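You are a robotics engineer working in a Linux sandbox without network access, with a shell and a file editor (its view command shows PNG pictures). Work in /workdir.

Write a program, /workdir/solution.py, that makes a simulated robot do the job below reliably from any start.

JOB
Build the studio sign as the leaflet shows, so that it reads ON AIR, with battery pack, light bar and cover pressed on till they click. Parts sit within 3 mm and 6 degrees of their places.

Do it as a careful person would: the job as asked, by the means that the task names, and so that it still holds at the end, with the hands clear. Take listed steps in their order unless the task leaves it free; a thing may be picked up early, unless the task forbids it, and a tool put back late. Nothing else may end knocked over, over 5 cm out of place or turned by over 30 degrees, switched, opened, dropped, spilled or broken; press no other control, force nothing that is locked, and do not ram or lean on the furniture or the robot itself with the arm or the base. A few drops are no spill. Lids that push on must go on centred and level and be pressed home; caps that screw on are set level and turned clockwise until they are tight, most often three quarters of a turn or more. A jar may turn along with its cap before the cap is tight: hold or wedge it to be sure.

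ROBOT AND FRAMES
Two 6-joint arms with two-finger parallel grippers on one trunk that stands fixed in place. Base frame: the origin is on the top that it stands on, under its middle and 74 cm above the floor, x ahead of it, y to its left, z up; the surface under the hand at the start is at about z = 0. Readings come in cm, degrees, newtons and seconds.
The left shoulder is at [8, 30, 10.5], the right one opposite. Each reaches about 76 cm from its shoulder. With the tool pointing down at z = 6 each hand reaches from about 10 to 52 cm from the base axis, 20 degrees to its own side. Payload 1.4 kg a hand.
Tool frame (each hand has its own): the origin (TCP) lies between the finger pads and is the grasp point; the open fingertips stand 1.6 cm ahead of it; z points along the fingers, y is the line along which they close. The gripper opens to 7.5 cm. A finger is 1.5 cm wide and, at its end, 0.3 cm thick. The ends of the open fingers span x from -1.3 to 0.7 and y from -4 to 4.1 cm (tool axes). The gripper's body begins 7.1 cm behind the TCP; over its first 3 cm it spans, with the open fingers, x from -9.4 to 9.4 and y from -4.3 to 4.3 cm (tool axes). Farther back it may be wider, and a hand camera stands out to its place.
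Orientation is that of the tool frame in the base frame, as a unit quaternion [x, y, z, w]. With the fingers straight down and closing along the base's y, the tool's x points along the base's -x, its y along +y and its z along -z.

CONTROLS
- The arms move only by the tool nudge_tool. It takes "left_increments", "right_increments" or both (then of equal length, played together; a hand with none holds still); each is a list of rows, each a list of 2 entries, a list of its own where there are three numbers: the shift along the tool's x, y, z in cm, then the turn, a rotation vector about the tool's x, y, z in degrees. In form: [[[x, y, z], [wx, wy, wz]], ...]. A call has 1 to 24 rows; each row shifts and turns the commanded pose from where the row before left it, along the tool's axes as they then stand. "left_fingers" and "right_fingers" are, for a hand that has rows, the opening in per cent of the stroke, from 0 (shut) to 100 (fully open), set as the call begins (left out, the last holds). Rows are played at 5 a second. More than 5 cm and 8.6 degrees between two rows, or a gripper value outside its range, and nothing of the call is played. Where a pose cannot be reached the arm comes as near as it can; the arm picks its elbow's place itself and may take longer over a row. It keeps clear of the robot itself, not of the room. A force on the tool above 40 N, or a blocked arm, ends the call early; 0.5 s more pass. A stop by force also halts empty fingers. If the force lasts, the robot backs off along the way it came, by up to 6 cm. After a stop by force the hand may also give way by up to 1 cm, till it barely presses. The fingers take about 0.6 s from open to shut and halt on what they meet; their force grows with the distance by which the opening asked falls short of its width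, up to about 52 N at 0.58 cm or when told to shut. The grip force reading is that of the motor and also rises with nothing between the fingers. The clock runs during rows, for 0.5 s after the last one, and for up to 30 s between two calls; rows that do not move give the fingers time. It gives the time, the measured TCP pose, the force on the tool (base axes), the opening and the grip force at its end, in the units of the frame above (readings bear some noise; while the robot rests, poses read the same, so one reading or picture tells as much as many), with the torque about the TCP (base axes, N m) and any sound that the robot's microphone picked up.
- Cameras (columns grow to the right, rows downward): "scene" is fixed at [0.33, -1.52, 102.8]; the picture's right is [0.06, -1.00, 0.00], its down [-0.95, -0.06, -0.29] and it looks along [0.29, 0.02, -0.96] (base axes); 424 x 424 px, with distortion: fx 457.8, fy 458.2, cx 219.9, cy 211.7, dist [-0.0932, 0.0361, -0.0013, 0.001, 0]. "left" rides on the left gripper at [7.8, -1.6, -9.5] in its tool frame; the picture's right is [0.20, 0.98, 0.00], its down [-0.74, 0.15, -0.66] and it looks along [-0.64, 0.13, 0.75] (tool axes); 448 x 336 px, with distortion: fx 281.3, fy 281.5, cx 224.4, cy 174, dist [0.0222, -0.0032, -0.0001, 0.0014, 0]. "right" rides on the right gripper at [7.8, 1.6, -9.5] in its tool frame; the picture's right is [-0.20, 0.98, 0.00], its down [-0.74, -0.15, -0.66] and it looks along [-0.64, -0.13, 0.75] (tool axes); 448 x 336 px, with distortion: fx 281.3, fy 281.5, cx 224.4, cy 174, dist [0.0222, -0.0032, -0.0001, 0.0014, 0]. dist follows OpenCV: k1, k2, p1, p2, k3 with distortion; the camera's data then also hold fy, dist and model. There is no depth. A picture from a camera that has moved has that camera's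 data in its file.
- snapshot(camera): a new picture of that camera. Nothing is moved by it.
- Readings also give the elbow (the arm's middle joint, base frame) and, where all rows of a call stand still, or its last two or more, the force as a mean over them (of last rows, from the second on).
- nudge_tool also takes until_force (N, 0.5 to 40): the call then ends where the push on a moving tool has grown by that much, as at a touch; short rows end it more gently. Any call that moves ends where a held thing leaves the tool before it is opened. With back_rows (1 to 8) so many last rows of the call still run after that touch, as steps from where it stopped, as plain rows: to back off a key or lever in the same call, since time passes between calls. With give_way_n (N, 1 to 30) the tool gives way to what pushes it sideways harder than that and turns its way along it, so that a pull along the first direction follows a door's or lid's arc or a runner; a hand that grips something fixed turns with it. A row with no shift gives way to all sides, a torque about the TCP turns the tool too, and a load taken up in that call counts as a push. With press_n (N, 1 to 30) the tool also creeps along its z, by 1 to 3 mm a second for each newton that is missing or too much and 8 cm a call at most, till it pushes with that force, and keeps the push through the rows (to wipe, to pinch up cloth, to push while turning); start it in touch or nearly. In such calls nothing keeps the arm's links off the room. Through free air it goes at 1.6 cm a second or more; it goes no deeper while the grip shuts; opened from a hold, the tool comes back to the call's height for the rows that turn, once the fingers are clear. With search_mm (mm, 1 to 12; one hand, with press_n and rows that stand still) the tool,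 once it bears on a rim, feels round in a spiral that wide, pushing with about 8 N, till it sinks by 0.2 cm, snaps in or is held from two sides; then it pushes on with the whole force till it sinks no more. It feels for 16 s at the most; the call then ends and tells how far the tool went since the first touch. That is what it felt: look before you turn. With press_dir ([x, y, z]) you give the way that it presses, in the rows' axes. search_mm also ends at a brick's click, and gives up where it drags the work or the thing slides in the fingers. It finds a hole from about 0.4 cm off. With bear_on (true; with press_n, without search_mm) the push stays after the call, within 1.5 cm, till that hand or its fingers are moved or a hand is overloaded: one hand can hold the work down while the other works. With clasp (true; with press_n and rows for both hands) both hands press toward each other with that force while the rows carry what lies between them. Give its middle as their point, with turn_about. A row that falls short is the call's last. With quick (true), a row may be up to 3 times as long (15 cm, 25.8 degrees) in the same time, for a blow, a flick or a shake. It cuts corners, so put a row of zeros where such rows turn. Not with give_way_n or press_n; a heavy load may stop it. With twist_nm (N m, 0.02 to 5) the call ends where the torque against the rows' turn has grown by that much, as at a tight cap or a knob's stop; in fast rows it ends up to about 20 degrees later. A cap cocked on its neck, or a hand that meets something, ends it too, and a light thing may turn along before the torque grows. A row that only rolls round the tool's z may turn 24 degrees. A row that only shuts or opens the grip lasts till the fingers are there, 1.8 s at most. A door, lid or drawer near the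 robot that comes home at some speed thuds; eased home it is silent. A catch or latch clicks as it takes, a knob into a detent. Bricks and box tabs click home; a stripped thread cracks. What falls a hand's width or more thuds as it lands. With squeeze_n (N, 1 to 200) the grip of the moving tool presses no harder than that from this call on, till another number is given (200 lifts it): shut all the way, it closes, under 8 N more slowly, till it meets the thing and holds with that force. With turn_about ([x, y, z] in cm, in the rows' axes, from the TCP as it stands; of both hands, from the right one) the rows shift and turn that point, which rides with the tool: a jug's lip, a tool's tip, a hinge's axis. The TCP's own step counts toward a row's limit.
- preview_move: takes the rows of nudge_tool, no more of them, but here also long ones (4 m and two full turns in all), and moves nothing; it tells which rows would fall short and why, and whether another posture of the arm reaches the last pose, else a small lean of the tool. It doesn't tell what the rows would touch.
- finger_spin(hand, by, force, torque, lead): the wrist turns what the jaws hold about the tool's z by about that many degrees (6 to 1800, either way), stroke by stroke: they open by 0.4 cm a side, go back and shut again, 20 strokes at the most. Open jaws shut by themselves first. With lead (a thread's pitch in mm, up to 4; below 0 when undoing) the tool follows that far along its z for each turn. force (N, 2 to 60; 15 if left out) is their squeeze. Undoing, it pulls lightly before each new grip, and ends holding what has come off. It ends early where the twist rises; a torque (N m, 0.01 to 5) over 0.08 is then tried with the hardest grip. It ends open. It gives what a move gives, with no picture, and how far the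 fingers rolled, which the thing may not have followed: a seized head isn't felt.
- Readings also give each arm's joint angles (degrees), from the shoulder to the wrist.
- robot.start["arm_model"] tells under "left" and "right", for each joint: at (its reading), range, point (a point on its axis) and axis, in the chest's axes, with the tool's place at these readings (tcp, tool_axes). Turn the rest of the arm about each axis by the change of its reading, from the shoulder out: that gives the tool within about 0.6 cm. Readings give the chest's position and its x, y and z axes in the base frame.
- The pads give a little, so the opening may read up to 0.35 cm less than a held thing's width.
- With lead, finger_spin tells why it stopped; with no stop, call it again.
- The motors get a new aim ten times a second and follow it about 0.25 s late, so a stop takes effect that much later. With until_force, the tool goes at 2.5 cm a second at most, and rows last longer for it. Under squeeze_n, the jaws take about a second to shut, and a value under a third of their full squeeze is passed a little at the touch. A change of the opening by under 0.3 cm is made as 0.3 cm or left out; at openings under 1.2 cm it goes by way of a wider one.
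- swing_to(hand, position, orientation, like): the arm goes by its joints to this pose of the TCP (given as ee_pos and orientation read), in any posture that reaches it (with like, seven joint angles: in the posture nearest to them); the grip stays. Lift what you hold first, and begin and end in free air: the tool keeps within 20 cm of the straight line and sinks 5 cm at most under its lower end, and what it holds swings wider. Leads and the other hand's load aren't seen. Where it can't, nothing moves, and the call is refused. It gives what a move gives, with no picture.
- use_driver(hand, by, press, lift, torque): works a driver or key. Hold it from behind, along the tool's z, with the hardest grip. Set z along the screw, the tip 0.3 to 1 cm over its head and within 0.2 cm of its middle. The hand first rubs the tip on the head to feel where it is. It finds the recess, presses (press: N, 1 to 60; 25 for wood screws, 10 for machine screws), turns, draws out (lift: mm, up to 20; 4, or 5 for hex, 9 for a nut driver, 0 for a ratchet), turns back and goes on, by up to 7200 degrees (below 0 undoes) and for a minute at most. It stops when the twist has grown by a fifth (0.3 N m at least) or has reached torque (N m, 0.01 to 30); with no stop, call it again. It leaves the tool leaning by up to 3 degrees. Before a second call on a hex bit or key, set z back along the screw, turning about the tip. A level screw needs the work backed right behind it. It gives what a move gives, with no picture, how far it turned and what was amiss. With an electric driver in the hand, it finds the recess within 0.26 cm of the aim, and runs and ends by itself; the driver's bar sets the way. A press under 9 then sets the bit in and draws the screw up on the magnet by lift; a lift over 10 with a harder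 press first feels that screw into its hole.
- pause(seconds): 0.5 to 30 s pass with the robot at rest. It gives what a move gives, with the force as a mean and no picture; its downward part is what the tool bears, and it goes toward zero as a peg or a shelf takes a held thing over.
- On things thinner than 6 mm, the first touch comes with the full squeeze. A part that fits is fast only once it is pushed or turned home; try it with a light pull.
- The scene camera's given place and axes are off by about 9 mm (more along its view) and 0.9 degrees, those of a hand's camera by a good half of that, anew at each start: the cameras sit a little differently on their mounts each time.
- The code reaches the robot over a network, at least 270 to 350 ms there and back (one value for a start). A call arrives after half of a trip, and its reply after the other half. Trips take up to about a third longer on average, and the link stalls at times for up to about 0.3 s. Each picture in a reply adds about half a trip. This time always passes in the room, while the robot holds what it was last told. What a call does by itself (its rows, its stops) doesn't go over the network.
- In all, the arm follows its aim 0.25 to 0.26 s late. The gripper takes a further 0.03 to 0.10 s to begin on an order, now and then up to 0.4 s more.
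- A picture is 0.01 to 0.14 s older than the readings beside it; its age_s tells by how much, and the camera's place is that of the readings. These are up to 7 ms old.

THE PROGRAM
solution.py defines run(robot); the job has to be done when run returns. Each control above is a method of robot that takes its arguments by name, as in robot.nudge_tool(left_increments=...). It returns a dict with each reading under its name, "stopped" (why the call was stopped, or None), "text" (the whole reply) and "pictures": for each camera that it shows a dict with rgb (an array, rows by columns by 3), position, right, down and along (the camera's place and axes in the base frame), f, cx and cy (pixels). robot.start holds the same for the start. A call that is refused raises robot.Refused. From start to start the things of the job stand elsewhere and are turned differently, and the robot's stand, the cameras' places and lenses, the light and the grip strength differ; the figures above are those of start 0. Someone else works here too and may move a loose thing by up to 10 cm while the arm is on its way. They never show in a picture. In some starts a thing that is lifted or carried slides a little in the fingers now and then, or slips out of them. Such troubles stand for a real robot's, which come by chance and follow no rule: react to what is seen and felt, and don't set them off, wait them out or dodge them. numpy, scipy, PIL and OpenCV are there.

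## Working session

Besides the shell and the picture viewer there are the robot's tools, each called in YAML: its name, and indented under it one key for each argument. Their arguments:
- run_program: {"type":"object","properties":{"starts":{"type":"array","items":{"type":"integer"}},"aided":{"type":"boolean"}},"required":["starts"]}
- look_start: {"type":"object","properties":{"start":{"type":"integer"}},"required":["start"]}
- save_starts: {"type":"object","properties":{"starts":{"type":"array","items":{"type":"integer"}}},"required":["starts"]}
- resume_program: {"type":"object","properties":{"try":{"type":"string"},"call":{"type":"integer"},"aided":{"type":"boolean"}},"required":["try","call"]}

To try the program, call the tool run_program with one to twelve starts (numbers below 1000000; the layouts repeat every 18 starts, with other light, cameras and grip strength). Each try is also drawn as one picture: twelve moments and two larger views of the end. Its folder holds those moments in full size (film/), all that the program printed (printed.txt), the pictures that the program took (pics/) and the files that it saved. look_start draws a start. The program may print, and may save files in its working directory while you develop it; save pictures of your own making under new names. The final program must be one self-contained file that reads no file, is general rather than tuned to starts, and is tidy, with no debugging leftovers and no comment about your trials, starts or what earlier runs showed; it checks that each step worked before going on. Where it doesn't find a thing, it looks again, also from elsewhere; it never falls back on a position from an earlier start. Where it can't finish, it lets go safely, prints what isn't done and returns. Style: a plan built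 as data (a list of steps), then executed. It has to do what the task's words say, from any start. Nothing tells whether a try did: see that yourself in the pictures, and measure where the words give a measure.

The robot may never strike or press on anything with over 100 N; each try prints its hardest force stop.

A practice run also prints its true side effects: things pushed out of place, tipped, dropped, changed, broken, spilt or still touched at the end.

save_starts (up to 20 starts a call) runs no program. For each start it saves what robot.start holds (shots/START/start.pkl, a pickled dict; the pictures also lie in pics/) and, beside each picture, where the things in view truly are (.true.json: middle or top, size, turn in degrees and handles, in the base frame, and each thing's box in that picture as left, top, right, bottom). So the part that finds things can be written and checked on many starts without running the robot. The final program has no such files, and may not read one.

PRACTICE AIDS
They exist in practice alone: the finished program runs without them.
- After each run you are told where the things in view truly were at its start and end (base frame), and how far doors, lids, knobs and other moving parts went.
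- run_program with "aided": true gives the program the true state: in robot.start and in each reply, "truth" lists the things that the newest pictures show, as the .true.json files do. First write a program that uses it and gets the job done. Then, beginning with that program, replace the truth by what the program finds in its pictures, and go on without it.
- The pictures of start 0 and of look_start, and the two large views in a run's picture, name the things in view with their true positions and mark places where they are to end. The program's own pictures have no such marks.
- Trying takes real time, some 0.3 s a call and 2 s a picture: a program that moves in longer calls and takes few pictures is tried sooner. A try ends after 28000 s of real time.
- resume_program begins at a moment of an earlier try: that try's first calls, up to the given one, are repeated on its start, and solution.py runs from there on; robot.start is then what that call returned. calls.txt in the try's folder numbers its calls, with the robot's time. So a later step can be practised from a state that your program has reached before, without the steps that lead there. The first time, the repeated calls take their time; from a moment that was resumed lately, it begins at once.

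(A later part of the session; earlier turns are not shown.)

```bash
cd /workdir; cat src/g_arm.py src/c_models.py
```

```text
# ---------------------------------------------------------------- arms

class Trouble(Exception):
    """Something did not go as planned; the step may be tried again."""


BACKLASH = np.array([0.175, 0.1, 0.05, 0.07, 0.14, 0.05])


class Calibration:
    """A Kalman filter over where the robot stands on the site and how far each joint is off its reading.

    Its state: the stand (x, y, turn), then for each arm six lasting offsets and six that fade as the arm moves.
    """

    LASTING = {"left": slice(3, 9), "right": slice(15, 21)}
    FADING = {"left": slice(9, 15), "right": slice(21, 27)}
    WANDER, FADE_TRAVEL = 0.3, 35.0
    MODEL_ERROR = np.diag([0.01, 0.01, 0.01, 0.03, 0.03, 0.03]) ** 2

    def __init__(self, stand):
        self.stand = stand
        self.state = np.zeros(27)
        self.covariance = np.diag([1.2, 1.2, 1.0] + ([1.6, 1.0, 1.0, 2.7, 2.5, 2.7] + [self.WANDER] * 6) * 2) ** 2

    def forget(self, side):
        self.covariance[self.LASTING[side], self.LASTING[side]] += np.eye(6)

    def base(self):
        return shift(*self.state[:2], 0) @ pose(rot(Z, self.state[2])) @ self.stand

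    def offsets(self, side):
        return self.state[self.LASTING[side]] + self.state[self.FADING[side]]

    def forward(self, side, q):
        T, chain = forward(side, q + self.offsets(side))
        return self.base() @ T, apply(self.base(), chain)

    def inverse(self, side, T):
        return inverse(side, inv(self.base()) @ T) - self.offsets(side)

    def moved(self, side, change):
        keep = np.ones(27)
        keep[self.FADING[side]] = math.exp(-np.linalg.norm(change * JOINT_LEVER) / self.FADE_TRAVEL)
        self.state *= keep
        self.covariance = self.covariance * np.outer(keep, keep) + np.diag((1 - keep ** 2) * self.WANDER ** 2)
        self.covariance[self.FADING[side], self.FADING[side]] += np.diag(np.minimum(np.abs(change), BACKLASH) ** 2 / 4)

    def jacobian(self, side, q, pivot):
        """The hand's twist about pivot for a change of the state."""
        J = np.zeros((6, 27))
        J[:2, :2] = np.eye(2)
        J[:, 2] = np.append(np.radians(np.cross(Z, pivot - (*self.state[:2], 0))), Z)
        T = self.forward(side, np.vstack([q, q + 0.01 * np.eye(6)]))[0]
        J[:, self.LASTING[side]] = J[:, self.FADING[side]] = np.column_stack(
            [untwist(A @ inv(T[0]), pivot) for A in T[1:]]) / 0.01
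        return J

    def uncertainty(self, side, q, pivot):
        J = self.jacobian(side, q, pivot)
        return J @ self.covariance @ J.T + self.MODEL_ERROR

    def learn(self, side, q, pivot, H, g):
        """Takes in normal equations for the hand's twist about pivot."""
        J = self.jacobian(side, q, pivot)
        expected = H + H @ self.uncertainty(side, q, pivot) @ H + 1e-3 * np.eye(6)
        self.covariance = self.covariance * np.clip(g @ np.linalg.solve(expected, g) / 15, 1, 6)
        soften = np.linalg.inv(np.eye(6) + H @ self.MODEL_ERROR)
        self.covariance = np.linalg.inv(np.linalg.inv(self.covariance) + J.T @ soften @ H @ J)
        self.state += self.covariance @ J.T @ soften @ g


STILL = [[0, 0, 0], [0, 0, 0]]
JOINT_STIFFNESS = np.array([1.4, 1.4, 1.4, 0.175, 0.175, 0.175])
JOINT_JITTER = np.array([0.08, 0.25, 0.2, 0.14, 0.14, 0.14])
FOLDED, STRETCHED = np.array([-80.0, -18, 96, 78, 90, 0]), np.array([-90.0, 36, 40, 80, 90, 0])
LEAN_ANGLES = np.arange(-9, 9.1, 0.25)
LEANS = np.array([pose(rot(X, angle)) for angle in LEAN_ANGLES])


def friction_band(q):
    return np.array([0.36, max(0.5, 0.031 * wrist_radius(q)), 1.0, 0.74, 0.76, 0.68])


class Arm:
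    """One arm. Its joints stick until the command leads them by a certain band, so every move adds that lead."""

    def __init__(self, robot, side, calibration):
        self.robot, self.side, self.calibration = robot, side, calibration
        self.mount, self.rest = nominal_mount(side), FOLDED
        self.part, self.hold, self.grasp, self.hitch = None, None, None, None
        self.clicked = False
        self.lead, self.heading, self.bias = np.zeros((3, 6))
        self.q = np.delete(robot.start[side + "_joint angles"], 2)
        self.read(robot.start)

    def is_parked(self):
        return np.abs(self.q - self.rest).max() < 5

    def band(self):
        return friction_band(self.q) + BACKLASH

    def drag(self, T):
        """The joints' friction (N) against lowering the tool from a pose."""
        above, below = self.joints(np.array([T, shift(0, 0, -0.1) @ T]))
        return 1000 * np.radians(np.abs(above - below)) @ (friction_band(above) * JOINT_STIFFNESS)

    def note(self, motors):
        """Takes in the motors' angles; the links follow them with some play."""
        q = np.clip(self.q, motors - BACKLASH, motors + BACKLASH)
        self.calibration.moved(self.side, q - self.q)
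        self.lead = self.lead - (q - self.q)
        self.q = q

    def read(self, reply):
        self.reply = reply
        q = np.delete(reply[self.side + "_joint angles"], 2)
        T = pose(Rotation.from_quat(reply[self.side + "_orientation"]).as_matrix(), reply[self.side + "_ee_pos"])
        weight = np.array([4, 4, 4, 0.5, 0.5, 0.5])
        A = weight[:, None] * joint_jacobian(self.side, q)
        miss = weight * untwist(T @ inv(forward(self.side, q)[0]), T[:3, 3])
        self.note(q + np.linalg.solve(A.T @ A + np.eye(6), A.T @ miss))
        self.opening = reply[self.side + "_opening"]

    def pose(self):
        return self.calibration.forward(self.side, self.q)[0]

    def joints(self, T):
        return self.calibration.inverse(self.side, T)

    def tool_for(self, place, part=None, hold=None):
        """The tool pose that has a part (the held one, if none is given) at a place.

        A tall part leans about its lower edge as far as it must to keep the joints off their limits.
        """
        part, hold = (self.part, self.hold) if part is None else (part, hold)
        if not part.tall:
            return place @ inv(hold)
        tools = place @ LEANS @ inv(hold)
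        return tools[(np.minimum(leeway(self.joints(tools)), 3) - np.abs(LEAN_ANGLES) / 5).argmax()]

    def nudge(self, rows, advance=0, **options):
        """Plays rows that advance the joints' command by so much, and takes in what came of it."""
        reply = self.robot.nudge_tool(**{self.side + "_increments": rows}, **options)
        self.lead = self.lead + advance
        self.read(reply)
        self.hitch = self.reply["stopped"] or ("out of reach" if "out of reach" in self.reply["text"] else None)
        if self.hitch:
            self.lead, self.heading = np.zeros(6), np.zeros(6)
        self.clicked = self.clicked or any(sound in str(self.reply.get("heard")) for sound in ("snap", "click"))
        if self.part is not None and ("left the tool" in (self.hitch or "")
                                      or self.opening < self.grasp.width - min(0.8, 0.6 * self.grasp.width)):
            part, self.part = self.part, None
            part.lose(self.pose() @ self.hold)
            raise Trouble(f"the {part.name} slipped out of the {self.side} hand")

    def command(self, aims):
        """Plays rows that take the joints' command through the aims; tells whether all of them were played."""
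        dense = [self.q + self.lead]
        for aim in aims:
            T = forward(self.side, np.linspace(dense[-1], aim, 4))[0]
            distance, angle = 3 * np.max([gap(A, B) for A, B in zip(T, T[1:])], 0)
            dense += list(np.linspace(dense[-1], aim, 1 + max(1, math.ceil(max(distance / 4.7, angle / 8.2))))[1:])
        for batch in np.array_split(np.arange(1, len(dense)), math.ceil((len(dense) - 1) / 24)):
            T = forward(self.side, np.array(dense[batch[0] - 1:batch[-1] + 1]))[0]
            steps = [inv(A) @ B for A, B in zip(T, T[1:])]
            self.nudge([[S[:3, 3].tolist(), rotvec(S[:3, :3]).tolist()] for S in steps], dense[batch[-1]] - dense[batch[0] - 1])
            if self.hitch:
                return False
        return True

    def follow(self, postures, touching=False, bias=None):
        """Takes the joints through the postures; a bias makes the tool bear on what it touches.

        In free air, whatever lead remains is known to be the band.
        """
        aims, before, band = [], self.q + self.bias * (bias is not None), self.band()
        self.bias = np.zeros(6) if bias is None else bias
        for q in np.array(postures) + self.bias:
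            self.heading = np.where(np.abs(q - before) > 0.01, np.sign(q - before), self.heading)
            aims.append(q + self.heading * band)
            before = q
        done = self.command(aims + aims[-1:])
        if not touching and bias is None:
            self.lead = self.heading * self.band()
        return done

    def sweep(self, corners, speed):
        """Runs along a path in joint space, starting and ending gently."""
        line = np.vstack([self.q] + [joint_line(a, b, 0.5) for a, b in zip([self.q] + corners[1:], corners[1:])])
        T = forward(self.side, line)[0]
        cost = [max(d / speed, a / (2.1 * speed), 1e-6) for d, a in (gap(A, B) for A, B in zip(T, T[1:]))]
        clock = np.append(0, np.cumsum(cost))
        n = math.ceil(clock[-1] + 2.5)
        pace = np.minimum(np.minimum(np.arange(1, n + 1) / 2, np.arange(n, 0, -1) / 3.5), 1)
        ticks = np.cumsum(pace) / pace.sum() * clock[-1]
        return self.follow(np.column_stack([np.interp(ticks, clock, joint) for joint in line.T]))

    def slide(self, *goals, step=0.7, start=None, **options):
        """Takes the tool along straight lines."""
        tools = [self.pose() if start is None else start]
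        for goal in goals:
            distance, angle = gap(tools[-1], goal)
            n = max(1, math.ceil(max(distance / step, angle / (4 * step))))
            tools += [blend(tools[-1], goal, (i + 1) / n) for i in range(n)]
        postures = self.joints(np.array(tools[1:]))
        if leeway(postures).min() < -2:
            raise Trouble("a straight move is out of reach")
        if not self.follow(postures, **options):
            raise Trouble(f"the {self.side} arm was stopped: {self.hitch}")

    def settle(self, goal, points, tolerance, tries=5):
        """Brings points (tool frame) to where the goal pose has them, moving as few joints as will do."""
        for attempt in range(tries + 1):
            T = self.calibration.forward(self.side, np.vstack([self.q, self.q + 0.01 * np.eye(6)]))[0]
            places = np.array([apply(A, points).ravel() for A in T])
            miss = apply(goal, points).ravel() - places[0]
            error = np.linalg.norm(miss.reshape(-1, 3), axis=1).max()
            if error < tolerance or attempt == tries:
                return error
            J = (places[1:] - places[0]).T / 0.01
            options = []
            for used in lattice(*[(0, 1)] * 6)[1:]:
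                change = np.linalg.lstsq(J * used, miss, rcond=None)[0] * used
                jitter = JOINT_JITTER * used * np.where(change * self.heading > 0, 0.6, 1)
                options.append((((miss - J @ change) ** 2).sum() + ((J * jitter) ** 2).sum() + change @ change / 3000, change))
            self.follow([self.q + min(options, key=lambda option: option[0])[1]])

    def jacobian(self, point):
        return self.calibration.jacobian(self.side, self.q, apply(self.pose(), point))[:, Calibration.LASTING[self.side]]

    def bias_for(self, point, force):
        """The lead of the joints' command that makes a point (tool frame) bear with a force (N)."""
        return np.degrees(np.array(force) @ self.jacobian(point)[:3] / 100) / JOINT_STIFFNESS

    def give(self, point):
        """The matrix that turns a force (N) at a point (tool frame) into how far the joints let it yield."""
        return self.jacobian(point)[:3] @ self.bias_for(point, np.eye(3)).T

    def push(self, point, forces):
        """Bears on what the tool touches at a point (tool frame) with each of the forces (N) in turn."""
        yielding = np.linalg.solve(self.jacobian(point), np.append(unit(np.sum(forces, 0)), (0, 0, 0)))
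        self.heading = np.zeros(6)
        leads = self.bias_for(point, forces) + np.clip(2 * yielding, -1, 1) * self.band()
        return self.command(np.clip(self.q + leads, JOINT_LOW - 2, JOINT_HIGH + 2))

    def relax(self):
        self.heading = np.zeros(6)
        self.command([self.q + self.lead / 2, self.q])

    def fingers(self, opening):
        self.nudge([STILL], **{self.side + "_fingers": float(np.clip(100 * opening / STROKE, 0, 100))})

    def boxes(self, q=None):
        """The arm as obstacles."""
        T, chain = self.calibration.forward(self.side, self.q if q is None else q)
        return gripper_boxes(T, self.mount, self.opening) + link_boxes(chain)


# ---------------------------------------------------------------- the work board (its middle is the origin of the site)

BOARD_HALF, BOARD_TOP = (14.5, 35.0), 0.6
PLINTH_X, PLINTH_HALF, PLINTH_TOP, SLOT_FLOOR = -6.35, (5.15, 13.0), 3.2, 2.2
LETTER_X, PANEL_X, BAR_X, BATTERY_X = -10.125, -8.32, -6.715, -3.425
LETTER_Y = {"O": 8.7, "N": 4.9, "A": -1.1, "I": -4.9, "R": -8.7}
POST_TOP, PIN_Y, PIN_TOP = 10.82, 12.12, 11.62
SLOTS = ([centred(LETTER_X, y, 1.29, 3.39) for y in LETTER_Y.values()]
         + [centred(PANEL_X, 0, 0.52, 22.85), centred(BAR_X, 0, 1.52, 20.13), centred(BATTERY_X, 0, 3.33, 2.73)])
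SOCKETS, SOCKET_TOP = ((-8.5, 22), (-8.5, 31), (0, 22), (0, 31), (8.5, 26.5)), 1.49


def site_shape():
    rim = centred(PLINTH_X, 0, 2 * PLINTH_HALF[0], 2 * PLINTH_HALF[1])
    prisms = [Prism([rim] + SLOTS, SLOT_FLOOR, PLINTH_TOP), Prism([rim], BOARD_TOP, SLOT_FLOOR, rims=()),
              Prism([centred(0, 0, 2 * BOARD_HALF[0], 2 * BOARD_HALF[1])], 0, BOARD_TOP)]
    for s in (-1, 1):
        prisms.append(Prism([centred(PANEL_X, s * 12.11, 1.52, 1.38)], PLINTH_TOP, POST_TOP))
        prisms += [Prism([centred(PANEL_X + dx, s * 11.12, 0.5, 0.6)], PLINTH_TOP, POST_TOP) for dx in (-0.51, 0.51)]
        prisms.append(Prism([oval(PANEL_X, s * PIN_Y, 0.34, 0.34, n=12)], POST_TOP, PIN_TOP, rims=(1,)))
    prisms += [Prism([centred(x, y, 2.42, 4.62), centred(x, y, 1.38, 3.48)], BOARD_TOP, SOCKET_TOP) for x, y in SOCKETS]
    return Shape(prisms, 0.6)


SITE = site_shape()


# ---------------------------------------------------------------- the parts (origin: middle of the underside; x: length)

UPRIGHT, HALF_TURN = pose(rot(X, 90)), pose(rot(Z, 180))
FINGERTIP = np.array([-0.15, 0, 1.6])


class Grasp:
    """A way to hold a part: the tool's pose in the part's frame, the width between the pads and a cost."""

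    def __init__(self, tip, along, closing, width, cost):
        self.T = pose(tool_axes(along, closing), tip) @ shift(-FINGERTIP)
        self.width, self.cost = width, cost

    def between_pads(self, hold):
        """The nearest pose of the part in the tool frame that the shut pads allow."""
        return inv(self.T @ twist(untwist(inv(hold @ self.T), FINGERTIP) * (1, 0, 1, 0, 1, 0), FINGERTIP))


def fan(middle, depth, along, closing, width, cost, tilts=range(-45, 46, 15)):
    """Grasps that lean about their closing line, the fingertips reaching depth beyond middle."""
    found = []
    for sign in (-1, 1):
        for tilt in tilts:
            leaning = rot(sign * closing, tilt) @ along
            tip = np.array(middle, float) + depth * leaning - 0.6 * abs(math.sin(math.radians(tilt))) * along * (depth == 0)
            found.append(Grasp(tip, leaning, sign * closing, width, cost + ((tilt + 10) / 50) ** 2))
    return found


PAINTS = WHITE, GREEN, BLACK, RED = range(4)
ALL_SIDES = (Z, X, -X, Y, -Y, -Z)


def filling(shape, grain):
    """A lattice of points inside a shape."""
    points = lattice(*[np.linspace(a + 0.1, b - 0.1, math.ceil((b - a) / grain)) for a, b in zip(shape.low, shape.high)])
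    return points[shape.cuts(points, points + 1e-3)]


def resting(shape, centre, up):
    """The pose in which a shape comes to rest on a level top with about that side up, its centre over the origin."""
    faces, down = ConvexHull(shape.points).equations, -up
    heights = -faces[:, :3] @ centre - faces[:, 3]
    for _ in range(3):
        face = (heights / np.maximum(faces[:, :3] @ down, 1e-6)).argmin()
        down = faces[face, :3]
    return pose(tool_axes(-down, np.roll(up, 1)).T, heights[face] * Z) @ shift(-centre)


class Part:
    """A part of the sign: its model, how it may be held, where it belongs and where it is."""

    def __init__(self, name, shape, colour, sides, seat, entry, grasps, reversible=True, clicks=False):
        self.name, self.shape, self.colour, self.grasps, self.clicks = name, shape, colour, grasps, clicks
        self.long, self.on_pins = shape.high[0] > 5, entry == PIN_TOP
        self.symmetries = [np.eye(4), HALF_TURN][:1 + reversible]
        self.seats = [pose(rot(Z, -90), seat) @ symmetry for symmetry in self.symmetries]
        self.depth = entry - seat[2]
        self.tall = self.depth > 2
        self.needs_watching = self.tall or self.on_pins or name == "letter I"
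        self.middle = (shape.low + shape.high) / 2
        self.face = Y if shape.high[2] > 5 else Z
        self.upside_down = turn_at(rot(X, 180), self.middle)
        self.boxes = [box(shape.low, shape.high)]
        self.balls = shell_balls(shape)
        self.grain = 0.4 if self.long else 0.2
        self.body = filling(shape, self.grain)
        self.paint = np.full(len(self.body), colour)
        self.lamps = None
        self.pokes = fan(shape.high[2] * Z, 0, -Z, Y, 0, 0, (-15, 0, 15)) + fan(shape.high[2] * Z, 0, -Z, Y, 0, 3, (-30, 30, 45))
        self.rests = [resting(shape, self.body.mean(0), up) for up in sides]
        self.pose, self.last_pose, self.doubt, self.seated = None, None, None, False
        self.credit = 0

    def is_known(self):
        """Tells whether the part has been seen from close by, and clearly enough to tell it from all others."""
        return self.doubt is not None and self.credit >= 1

    def lose(self, last_pose):
        self.pose, self.last_pose, self.doubt, self.seated = None, last_pose, None, False

    def is_home(self):
        """Tells whether the part has been seen at its seat or, if it has a catch, standing on that."""
        return self.doubt is not None and self.apart(self.pose, self.seats[0]) < (0.55 if self.clicks else 0.4)

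    def apart(self, A, B):
        """How far the corners of the part lie apart in two poses, its symmetry allowed for."""
        return min(np.linalg.norm(apply(A @ symmetry, self.shape.corners) - apply(B, self.shape.corners), axis=1).max()
                   for symmetry in self.symmetries)


def squarish(rx, low, high, power, n):
    c, s = np.array(oval(0, 0, 1, 1, n=n)).T
    return list(zip(rx * np.sign(c) * np.abs(c) ** power, (low + high + (high - low) * np.sign(s) * np.abs(s) ** power) / 2))


def serif(height, side):
    return oval(0.72 * side, height, 0.36, 0.36, -90 * side, 180 - 90 * side, 5)


GLYPHS = {
    "O": [squarish(1.62, 1.05, 5.77, 0.74, 28), squarish(0.87, 1.76, 5.04, 0.68, 20)],
    "N": [[(-1.63, 1.15), (-0.87, 1.15), (-0.87, 4.34), (0.79, 1.15), (1.63, 1.15), (1.63, 5.77), (0.87, 5.77),
           (0.87, 2.6), (-0.78, 5.77), (-1.63, 5.77)]],
    "A": [[(-1.63, 1.15), (-0.85, 1.15), (-0.61, 2.04), (0.61, 2.04), (0.85, 1.15), (1.63, 1.15), (0.39, 5.77),
           (-0.39, 5.77)], [(-0.39, 2.82), (0.39, 2.82), (0, 4.39)]],
    "I": [serif(1.5, 1) + [(0.38, 1.86), (0.38, 5.04)] + serif(5.4, 1)
          + serif(5.4, -1) + [(-0.38, 5.04), (-0.38, 1.86)] + serif(1.5, -1)],
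    "R": [[(-1.63, 1.15), (-0.88, 1.15), (-0.88, 2.91), (-0.22, 2.91), (0.79, 1.15), (1.65, 1.15), (0.6, 2.99)]
          + oval(0.16, 4.34, 1.36, 1.43, -54, 90, 9) + [(-1.63, 5.77)],
          [(-0.88, 3.67)] + oval(0.09, 4.36, 0.68, 0.69, -90, 90, 7) + [(-0.88, 5.05)]]}
GLYPH_WAISTS = {"O": (3.4, 3.25), "N": (3.4, 3.25), "R": (4.2, 3.2), "I": (5.0, 2.15)}


def letter(name):
    shape = Shape([Prism(GLYPHS[name], -0.56, 0.56, UPRIGHT), block(-1.65, 1.65, -0.6, 0.6, 0, 1.15)], 0.25)
    grasps = fan((0, 0, 4.5), 1.4, -Z, Y, 1.15, 0, range(-60, 61, 15)) + fan((0, 0, 1.4), 0.2, Z, Y, 1.15, 2, (-30, 0, 30))
    for s in (-1, 1):
        grasps += fan((0, 0, 0.8), 0.1, s * X, Y, 1.15, 1) + fan((0, 0, 3.4), 0.4, s * X, Y, 1.15, 2)
        grasps += fan((0, 0.35 * s, 0.6), 0, s * Y, X, 3.3, 0.5)
        grasps += fan((-1.1 * (name == "N"), 0.35 * s, 2.9), 0, s * Y, Z, 5.8, 4, (-30, -15, 0, 15, 30))
    if name in GLYPH_WAISTS:
        height, width = GLYPH_WAISTS[name]
        grasps += fan((0, 0, height), 0.8, -Z, X, width, 2, range(-60, 61, 15))
        for s in (-1, 1):
            grasps += fan((0, 0.35 * s, height), 0, s * Y, X, width, 2, (-30, -15, 0, 15, 30))
    else:
        grasps += fan((0, 0, 0.25), 0, -Z, X, 3.3, 3)
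    sides = {"O": (Z, X, Y), "A": (Z, X, Y), "I": (Z, X, Y, -Z), "N": ALL_SIDES, "R": ALL_SIDES[:5]}[name]
    return Part("letter " + name, shape, WHITE, sides, (LETTER_X, LETTER_Y[name], SLOT_FLOOR), PLINTH_TOP, grasps,
                reversible=name not in "NR")


def mark(ring, z):
    return Prism([ring], z - 0.01, z, rims=(1,), uprights=False)


def battery_pack():
    shape = Shape([block(-1.3, 1.3, -1.6, 1.6, 0.25, 2.8), block(-1.1, 1.1, -1.4, 1.4, 0, 0.25, rims=(0,), uprights=False)],
                  0.25, [block(-1.3, 1.3, -1.6, 1.6, 0, 1.75, rims=(1,), uprights=False)])
    axes = ((X, 2.6), (Y, 3.2), (Z, 2.8))
    grasps = [grasp for along, _ in axes for s in (-1, 1) for closing, width in axes if closing is not along
              for grasp in fan((0, 0, 1.55), 0, s * along, closing, width, 0, range(-60, 61, 15))]
    part = Part("battery pack", shape, GREEN, (Z, X, Y, -Z), (BATTERY_X, 0, SLOT_FLOOR), PLINTH_TOP, grasps, clicks=True)
    part.paint[part.body[:, 2] < 1.75] = BLACK
    return part


LAMP_PITCH = 1.6


def light_bar():
    lamps = [mark(centred(x, 0, 0.55, 0.55), 2.2) for x in np.arange(-5.5, 6) * LAMP_PITCH]
    shape = Shape([block(-10, 10, -0.7, 0.7, 0, 2.2)], 0.4, lamps)
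    grasps = []
    for x in (-6, -3, 0, 3, 6):
        grasps += fan((x, 0, 1.3), 0, -Z, Y, 1.4, abs(x) / 2) + fan((x, 0, 1.1), 0, Z, Y, 1.4, abs(x) / 2, (-30, 0, 30))
        for s in (-1, 1):
            grasps += fan((x, 0.45 * s, 1.1), 0, s * Y, Z, 2.2, abs(x) / 6)
    part = Part("light bar", shape, WHITE, (Z, Y), (BAR_X, 0, SLOT_FLOOR), PLINTH_TOP, grasps, clicks=True)
    part.lamps = lattice(np.arange(-56, 57) * LAMP_PITCH / 8, np.arange(-5, 6) * 0.15, [2.2]).reshape(-1, 11, 3)
    return part


def red_panel():
    grasps = [grasp for x in (-6, -3, 0, 3, 6) for grasp in fan((x, 0, 6.2), 0, -Z, Y, 0.4, abs(x) / 3, range(-60, 61, 15))]
    shape = Shape([block(-11.35, 11.35, -0.2, 0.2, 0, 8.5)], 0.4)
    return Part("red panel", shape, RED, (Z, Y), (PANEL_X, 0, SLOT_FLOOR), POST_TOP, grasps)


def sign_cover():
    shape = Shape([block(-13, 13, -2.7, 2.7, 0, 0.9)], 0.4, [mark(oval(s * PIN_Y, 0, 0.42, 0.42, n=10), 0.9) for s in (-1, 1)])
    grasps = [grasp for x in (-6, -3, 0, 3, 6) for z, cost in ((-0.35, 0), (0.2, 2))
              for grasp in fan((x, 0, z), 0, -Z, Y, 5.4, cost + abs(x) / 2)]
    return Part("cover", shape, BLACK, (Z, Y), (PANEL_X, 0, POST_TOP), PIN_TOP, grasps, clicks=True)
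```

```bash
cd /workdir; cat dev/rec.py; grep -n -A22 "== fit light bar" runs/049_start330/log.txt | head -60; grep -n "snap" runs/049_start330/*.txt | head
```

```text
# ---- development only
import pickle,time,sys,traceback
np.set_printoptions(precision=2,suppress=True,linewidth=200)
_n=[0];TRUTH={};ROBOT=[None]
NAMES={'battery pack':'battery pack','light bar':'light bar',**{'letter '+c:c.lower()+'-shaped letter' for c in 'ONRIA'},'red panel':'red panel','cover':'sign cover'}
_View_init=View.__init__
def _init(self,picture,camera):
    _View_init(self,picture,camera);self.picture=picture
View.__init__=_init
def keep(view,tag,**more):
    p=dict(view.picture);d=dict(picture=p,T=view.T,free=np.packbits(view.free),tag=tag,fit=getattr(view,'fit',0),**more)
    pickle.dump(d,open(f'v{_n[0]:03d}.pkl','wb'));_n[0]+=1
_log=open('log.txt','w',buffering=1);_print=print
def print(*a,**k):
    _print(f'v{_n[0]-1:03d}',*a,file=_log,**k)
    if len(a)==1 and not str(a[0]).startswith(' '): _print(*a)
class Counted:
    def __init__(s,robot,n=0):
        s.robot=robot;s.n=n;s.start=robot.start;s.Refused=robot.Refused;s.last=robot.start;s.note(robot.start)
    def note(s,r):
        for t in r.get('truth',[]): TRUTH[t['name']]=dict(t,n=s.n)
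    def __getattr__(s,k):
        f=getattr(s.robot,k)
        def g(**a):
            r=f(**a);s.n+=1;s.last=r;s.note(r)
            odd=[l for l in r.get('text','').split('\n') if l.strip() and not l.startswith(('t:','left_','right_','chest ','left joints allow','right joints allow','truth','stops so far','stopped in'))]
            if (odd or r.get('stopped')) and k!='snapshot': print('    !',s.n,(r.get('stopped') or '')[:110],[o[:150] for o in odd])
            return r
        return g
def off_truth(part,T):
    t=TRUTH.get(NAMES[part.name])
    if not t or 'blue work board' not in TRUTH: return ''
    b=np.array(TRUTH['blue work board']['centre'])*(1,1,0)
    return 'truth'+'?'*(t['n']<ROBOT[0].n)+str(np.array(t['centre'])-b-apply(T,part.middle))+f" y{t['yaw']:.0f} t{t['tilt']}"
def clock(job): return f"call {ROBOT[0].n} t {ROBOT[0].last.get('t')} cpu {time.process_time():.0f}"
def _state(w): return dict(call=ROBOT[0].n,parts={p.name:p.pose for p in w.standing()},held={a.part.name:a.pose()@a.hold for a in w.arms.values() if a.part},base=w.calibration.base(),truth=dict(TRUTH),sur=w.surroundings)
_look=Eyes.look;_scene=Eyes.scene
def _rec_look(self,arm):
    v=_look(self,arm);keep(v,'look',side=arm.side,**_state(self.world));return v
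def _rec_scene(self):
    v=_scene(self);keep(v,'scene',**_state(self.world));return v
Eyes.look=_rec_look;Eyes.scene=_rec_scene
def checkpoint(job,tag):
    w=job.world
    d=dict(n=ROBOT[0].n,tag=tag,cal=w.calibration.__dict__,scene=job.eyes.scene_pose,sur=w.surroundings,blues=job.finder.blues,truth=TRUTH,parts={p.name:(p.pose,p.last_pose,p.doubt,p.seated,p.credit) for p in w.parts.values()},
      arms={s:dict(mount=a.mount,rest=a.rest,q=a.q,lead=a.lead,heading=a.heading,hold=a.hold,opening=a.opening,part=a.part and a.part.name,grasp=a.grasp and a.grasp.__dict__) for s,a in w.arms.items()})
    pickle.dump(d,open(f'cp_{ROBOT[0].n:04d}.pkl','wb'))
def restore(job,d):
    w=job.world;w.calibration.__dict__.update(d['cal']);job.eyes.scene_pose=d['scene'];w.surroundings=d['sur'];job.finder.blues=d['blues'];TRUTH.update(d['truth'])
    for n,x in d['parts'].items(): p=w.parts[n];p.pose,p.last_pose,p.doubt,p.seated,p.credit=(*x,1)[:5]
    for s,x in d['arms'].items():
        a=w.arms[s];a.__dict__.update(x);a.part=w.parts.get(x['part'])
        if x['grasp']: a.grasp=Grasp.__new__(Grasp);a.grasp.__dict__.update(x['grasp'])
_fit=Job.fit;_job_init=Job.__init__;_run=run;_seat=Fitter.seat;JOB=[None];RESUME=[None]
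def _rec_fit(self,part): checkpoint(self,part.name);return _fit(self,part)
def _rec_seat(self,arm,seat): print('  seat at call',ROBOT[0].n);checkpoint(JOB[0],arm.part.name);return _seat(self,arm,seat)
def _rec_init(self,robot):
    _job_init(self,robot);JOB[0]=self
    if RESUME[0]: restore(self,RESUME[0])
Job.fit=_rec_fit;Job.__init__=_rec_init;Fitter.seat=_rec_seat
def run(robot):
    ROBOT[0]=robot=Counted(robot)
    if CPS and robot.start.get('t',0)>5:
        d=RESUME[0]=min(CPS,key=lambda d:sum(np.abs(np.delete(robot.start[s+'_joint angles'],2)-d['arms'][s]['q']).sum() for s in SIDE));robot.n=d['n']
        del PLAN[:PLAN.index(('fit',d['tag']))]
    try: _run(robot)
    except Exception: print(traceback.format_exc())
    print('end',clock(None))
_follow=Arm.follow;_moves=open('moves.txt','w',buffering=1)
def _rec_follow(self,postures,*a,**k):
    q0,h0,l0=self.q,self.heading,self.lead;r=_follow(self,postures,*a,**k);R=self.reply;s=self.side
    _moves.write(repr([self.robot.n if hasattr(self.robot,'n') else 0,s,len(postures),int(k.get('touching',0))]+[np.round(x,3).tolist() for x in (q0,postures[-1],self.q,h0,self.heading,l0,self.lead,R[s+'_force'],R[s+'_wrist_torque'])])+'\n');return r
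Arm.follow=_rec_follow
def describe(g): return f"| {g.part.name.split()[-1]} up{g.T[2,:3].round(2)} m{g.merit:.1f} e{g.edges:.2f} c{g.colour:.2f} s{g.shown:.2f}"
60:v066 == fit light bar call 165 t 422.2 cpu 78
61-v067  pick left hand over 15.5 2.2 [0.5  0.87 0.  ] 352.4
62-v068    sight 0.88 | bar up[ 0.01 -1.    0.02] m20.8 e0.94 c1.00 s1.00 [ 0.35 -0.24 -0.34 -0.9   1.64  0.33] truth[-0.2   0.39  0.2 ] y110 t90
63-v069    sight 0.89 | bar up[ 0.01 -1.    0.  ] m19.4 e0.90 c0.95 s1.00 [ 0.09 -0.27 -0.01 -0.43  0.62 -0.1 ] truth[-0.18  0.34  0.22] y110 t90
64-v069   closed 2.2 2.06 [-0.57 -0.02 -0.15 -2.85  0.88  3.13]
65-v069  move left hand over 12.6 [0.5  0.87 0.  ] 452.1
66-v070   hold 0.83 fit 0.86 [-0.11 -0.01 -0.2   0.11  0.18  0.01] truth[-0.04 -0.01 -0.02] y58 t40
67-v070   glow -0.0
68-v071   ends 0.02 -0.00 slid 0.05
69-v071   hand-over 0.67 fit 0.60 [-0.18 -0.    0.11  0.1   0.03  0.55] truth[ 0.14 -0.   -0.22] y57 t40
70-v072   ends -0.01 -0.00 slid 0.04
71-v072   hand-over 0.66 fit 0.61 [-0.01 -0.04 -0.01  0.05  0.07 -0.17] truth[ 0.15  0.04 -0.21] y57 t40
72-v072   closed 1.4 1.32 [-0.08  0.02  0.15 -0.2  -0.13  0.05]
73-v072  move right seat 6.6 [-0.26  0.   -0.97] 474.2
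74-v072   seat at call 192
75-v073   ends 0.00 -0.00 slid -0.10
76-v073   ends 0.00 -0.00 slid -0.10
77-v073   ends 0.00 -0.00 slid -0.10
78-v073   hold 0.71 fit 0.80 [-0.13  0.01 -0.06  0.09 -0.39 -0.15] truth[ 0.03 -0.11 -0.12] y-90 t1
79-v073   glow 1.0
80-v074   ends 0.00 -0.00 slid 0.01
81-v074   ends 0.00 -0.00 slid 0.01
82-v074   ends 0.00 -0.00 slid 0.01
--
111:v077 == fit light bar call 230 t 552.6 cpu 84
112-v079    inspect right 0.74 [-6.73 -0.02  3.45] | bar up[ 0.01 -0.01  1.  ] m19.8 e0.82 c1.00 s1.00 | bar up[-0.01  1.   -0.04] m9.9 e0.91 c-0.29 s0.97 f1.00
113-v079   found light bar credit 1.00 truth[ 0.06 -0.03 -0.14] y-90 t0
114-v080   poke right [ 0.  0. -1.] truth[ 0.02  0.   -0.  ] y-90 t0
115-v080    press 20 False [-6.99 -0.25  4.29] [0.8, -0.5, 21.9]
116-v080    press 27 False [-7.09 -0.29  4.1 ] [1.2, -1.0, 30.3]
117-v080    press 33 False [-7.11 -0.32  4.08] [0.2, -0.6, 36.5]
118-v080 fit light bar: the light bar did not click
119:v080 == fit light bar call 246 t 585.2 cpu 86
120-v082    inspect right 0.82 [-6.76  0.03  3.44] | bar up[0.01 0.01 1.  ] m17.2 e0.89 c1.00 s1.00 | bar up[0.01 1.   0.  ] m3.6 e0.02 c0.59 s1.00 f0.91
121-v082   found light bar credit 1.00 truth[ 0.03  0.02 -0.16] y-90 t0
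122-v083   poke right [ 0.26  0.   -0.97] truth[ 0.02  0.   -0.  ] y-90 t0
123-v083    press 20 False [-6.9  -0.08  4.38] [1.6, -1.0, 21.7]
124-v083    press 27 False [-7.02 -0.12  4.13] [2.8, 1.1, 29.9]
125-v083    press 33 False [-7.04 -0.12  4.11] [0.5, -0.2, 35.1]
126-v083 fit light bar: the light bar did not click
127:v083 == fit light bar call 261 t 613.8 cpu 88
128-v085    inspect left 0.84 [-6.73 -0.02  3.46] | bar up[-0. -0.  1.] m17.6 e0.95 c1.00 s1.00 | bar up[-0. -0.  1.] m-2.0 e0.25 c1.00 s1.00 f0.92
129-v085   found light bar credit 1.00 truth[ 0.02 -0.02  0.01] y-90 t0
130-v086   poke right [ 0.  0. -1.] truth[ 0.02  0.   -0.  ] y-90 t0
131-v086    press 20 False [-6.85  0.02  4.35] [0.2, -0.2, 23.1]
132-v086    press 27 False [-7.04 -0.04  4.13] [0.1, -0.2, 29.8]
133-v086    press 33 False [-7.06 -0.05  4.1 ] [0.4, 0.5, 36.5]
134-v086 fit light bar: the light bar did not click
135:v086 == fit light bar call 279 t 658.7 cpu 90
136-v088    inspect right 0.80 [-6.72  0.02  3.29] | bar up[ 0. -0.  1.] m20.8 e0.85 c1.00 s1.00 | bar up[-0.05  1.    0.02] m3.8 e0.62 c0.07 s0.99 f0.98
137-v088   found light bar credit 1.00 truth[ 0.03 -0.03 -0.03] y-90 t0
138-v089   poke right [ 0.  0. -1.] truth[ 0.02  0.   -0.  ] y-90 t0
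139-v089    press 20 False [-6.99 -0.18  4.21] [0.8, -0.5, 22.7]
140-v089    press 27 False [-7.04 -0.21  4.1 ] [-0.5, -0.7, 30.8]
141-v089    press 33 False [-7.06 -0.23  4.08] [2.1, -0.4, 36.8]
142-v089 fit light bar: the light bar did not click
143:v089 == fit light bar call 295 t 692.4 cpu 92
144-v091    inspect right 0.82 [-6.73  0.03  3.33] | bar up[0.01 0.01 1.  ] m17.2 e0.90 c1.00 s1.00 | bar up[-0.  1.  0.] m3.8 e0.37 c0.60 s1.00 f0.91
145-v091   found light bar credit 1.00 truth[ 0.02  0.02 -0.16] y-90 t0
146-v092   poke right [ 0.26  0.   -0.97] truth[ 0.02  0.   -0.  ] y-90 t0
runs/049_start330/calls.txt:3:3 6.8 s snapshot
runs/049_start330/calls.txt:5:5 8.6 s snapshot
runs/049_start330/calls.txt:7:7 10.5 s snapshot
runs/049_start330/calls.txt:10:10 17.7 s snapshot
runs/049_start330/calls.txt:12:12 19.6 s snapshot
runs/049_start330/calls.txt:14:14 21.5 s snapshot
runs/049_start330/calls.txt:15:15 22.4 s snapshot
runs/049_start330/calls.txt:18:18 31.8 s snapshot
runs/049_start330/calls.txt:20:20 35.6 s snapshot
runs/049_start330/calls.txt:22:22 40.8 s snapshot
```

```bash
cd /workdir; grep -n -A30 "== fit light bar" runs/049_start331/log.txt | head -50; grep -n "snap" runs/049_start331/*.txt | grep -v snapshot| head; cat dev/mk.py dev/st.py
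```

```text
65:v029 == fit light bar call 97 t 242.9 cpu 47
66-v030  pick right hand over 15.3 2.2 [-0.5  -0.87  0.  ] 242.9
67-v031    sight 0.75 | bar up[-0.    1.    0.04] m20.4 e0.87 c0.95 s1.00 [-0.03 -0.03  0.   -0.47 -0.47 -0.51] truth[ 0.03  0.07 -0.05] y-102 t90
68-v032    sight 0.76 | bar up[-0.    1.    0.03] m23.0 e0.83 c0.96 s1.00 [-0.02 -0.01 -0.   -0.14 -0.7   0.01] truth[ 0.04  0.04 -0.05] y-102 t90
69-v032   closed 2.2 2.07 [-0.03 -0.13  0.06  0.74  0.22  1.09]
70-v032  move right hand over 13.2 [-0.5  -0.87  0.  ] 263.1
71-v033   hold 0.70 fit 0.77 [ 0.06  0.05  0.15 -0.57 -0.5  -1.  ] truth[ 0.24  0.04 -0.02] y-145 t38
72-v033   glow -0.0
73-v034   ends -0.16 -0.00 slid 1.21
74-v034   hand-over 0.69 fit 0.75 [ 0.36  0.04 -0.27 -0.15 -0.17  0.69] truth[-0.22 -0.09  0.15] y-145 t38
75-v035   ends -0.17 -0.00 slid 0.09
76-v035   hand-over 0.72 fit 0.75 [-0.09 -0.03  0.02 -0.09  0.19 -0.01] truth[-0.13 -0.06  0.13] y-145 t38
77-v035   closed 1.4 1.31 [ 0.   -0.05  0.02  0.27 -0.12 -0.18]
78-v035  move left seat 7.1 [-0.26  0.   -0.97] 288.8
79-v035   seat at call 122
80-v036   ends -0.00 -0.00 slid 0.30
81-v036   ends -0.00 -0.00 slid 0.34
82-v036   ends -0.00 -0.00 slid 0.34
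83-v036   hold 0.86 fit 0.86 [ 0.27  0.02 -0.23 -0.33  0.78  0.17] truth[ 0.04 -0.02  0.09] y90 t2
84-v036   glow 1.0
85-v037   ends 0.00 -0.00 slid 0.01
86-v037   ends 0.00 -0.00 slid 0.02
87-v037   ends 0.00 -0.00 slid 0.02
88-v037   hold 0.87 fit 0.87 [ 0.01  0.   -0.01 -0.14  0.05  0.1 ] truth[-0.01  0.04  0.09] y90 t5
89-v037   glow 1.0
90-v037      hover [-0.7  -0.26  0.04 -0.62 -0.21  1.79]
91-v037      touch [-0.76 -0.06 -0.65 -0.68 -0.07  1.16]
92-v037      rub 0 [-0.74 -0.11 -0.72 -0.66 -0.12  1.09] w 0.40 F 1.5 [0. 0. 0. 0. 0. 0.]
93-v037      hover [-0.1  -0.14 -0.71 -0.04 -0.1   0.84]
94-v037      touch [ 0.12 -0.12 -0.97  0.14 -0.13 -0.24]
95-v037      rub 1 [ 0.21 -0.14 -0.96  0.22 -0.09 -0.35] w 0.40 F 2.2 [0. 0. 0. 0. 0. 0.]
--
114:v040 == fit light bar call 162 t 377.5 cpu 53
115-v042    inspect right 0.79 [-6.72 -0.01  3.32] | bar up[-0.  0.  1.] m18.1 e0.92 c1.00 s1.00 | bar up[ 0.02  0.04 -1.  ] m7.4 e0.89 c-0.67 s1.00 f1.00
116-v042   found light bar credit 1.00 truth[ 0.01  0.01 -0.02] y90 t0
117-v043   poke right [ 0.  0. -1.] truth[ 0.02  0.   -0.  ] y90 t0
118-v043    press 20 False [-6.82 -0.08  4.4 ] [-0.3, 0.6, 23.7]
119-v043    press 27 False [-6.96 -0.23  3.97] [-1.2, -2.2, 27.8]
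120-v043    press 33 False [-6.98 -0.25  3.92] [-3.1, -1.9, 35.6]
121-v043 fit light bar: the light bar did not click
122:v043 == fit light bar call 177 t 406.4 cpu 55
123-v045    inspect right 0.77 [-6.71 -0.01  3.32] | bar up[ 0.   -0.04  1.  ] m17.5 e0.85 c1.00 s1.00 | bar up[-0.  0.  1.] m5.7 e0.48 c1.00 s1.00 f0.83
124-v045   found light bar credit 1.00 truth[0.06 0.02 0.02] y90 t0
125-v046   poke right [ 0.  0. -1.] truth[ 0.02  0.   -0.  ] y90 t0
126-v046    press 20 False [-6.96 -0.18  4.4 ] [1.5, 1.1, 23.1]
127-v046    press 27 False [-7.1  -0.31  4.05] [2.1, 2.5, 30.0]
128-v046    press 33 False [-7.16 -0.29  3.92] [1.4, 0.8, 38.4]
129-v046 fit light bar: the light bar did not click
130:v046 == fit light bar call 192 t 435.0 cpu 57
131-v048    inspect right 0.85 [-6.76 -0.02  3.28] | bar up[-0.01  0.    1.  ] m16.9 e0.90 c1.00 s1.00 | bar up[ 0.  1. -0.] m-0.5 e0.24 c0.45 s1.00 f0.98
runs/049_start331/log.txt:63:v029     ! 94  ['heard: snap']
runs/049_start331/log.txt:107:v038     ! 144  ['heard: snap']
"""python3 dev/mk.py [final | experiment,... [checkpoint.pkl ...]]"""
import sys,glob,base64,zlib,pickle
s=''.join(open(f).read() for f in sorted(glob.glob('/workdir/src/*.py')))
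if sys.argv[1:]==['final']:
    s=''.join(l for l in s.splitlines(True) if not l.rstrip().endswith('#DBG'))
else:
    s+=open('/workdir/dev/rec.py').read()
    for f in ''.join(sys.argv[1:2]).split(','):
        if f: s+=open(f'/workdir/dev/{f}.py').read()
    cps=[pickle.load(open(f,'rb')) for f in sys.argv[2:]]
    s+=f"\nimport base64,zlib\nCPS=pickle.loads(zlib.decompress(base64.b64decode({base64.b64encode(zlib.compress(pickle.dumps(cps)))!r})))\n"
    print('calls',[(f,d['n']) for f,d in zip(sys.argv[2:],cps)])
open('/workdir/solution.py','w').write(s)
import glob,re,sys
for f in sorted(glob.glob('/workdir/runs/*/log.txt')):
    if f.split('/')[3]<sys.argv[1]: continue
    cur=None;out=[];last=None
    for l in open(f):
        m=re.search(r'== fit (.*) call',l)
        if m and m.group(1)!=cur: cur=m.group(1);out.append(' '+cur.split()[-1][:3]+':')
        if ' entered ' in l: out.append('+' if 'True' in l else '-')
        if 'in insert' in l: out.append('x')
        if re.search(r'\bdip ',l): out.append('.')
        if ' move ' in l and 'hand over' in l: out.append('H')
        if ' move ' in l and 'set down' in l: out.append('D')
        if 'slipped' in l and 'in insert' not in l: out.append('S')
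        if ' poke ' in l: out.append('P')
        if re.search(r'v\d+ fit .*: ',l): out.append('!')
        if 'The sign is built' in l: out.append(' BUILT')
        if ' end call' in l: out.append(' t'+l.split(' t ')[1].split()[0])
    print(f.split('/')[3],''.join(out))
```

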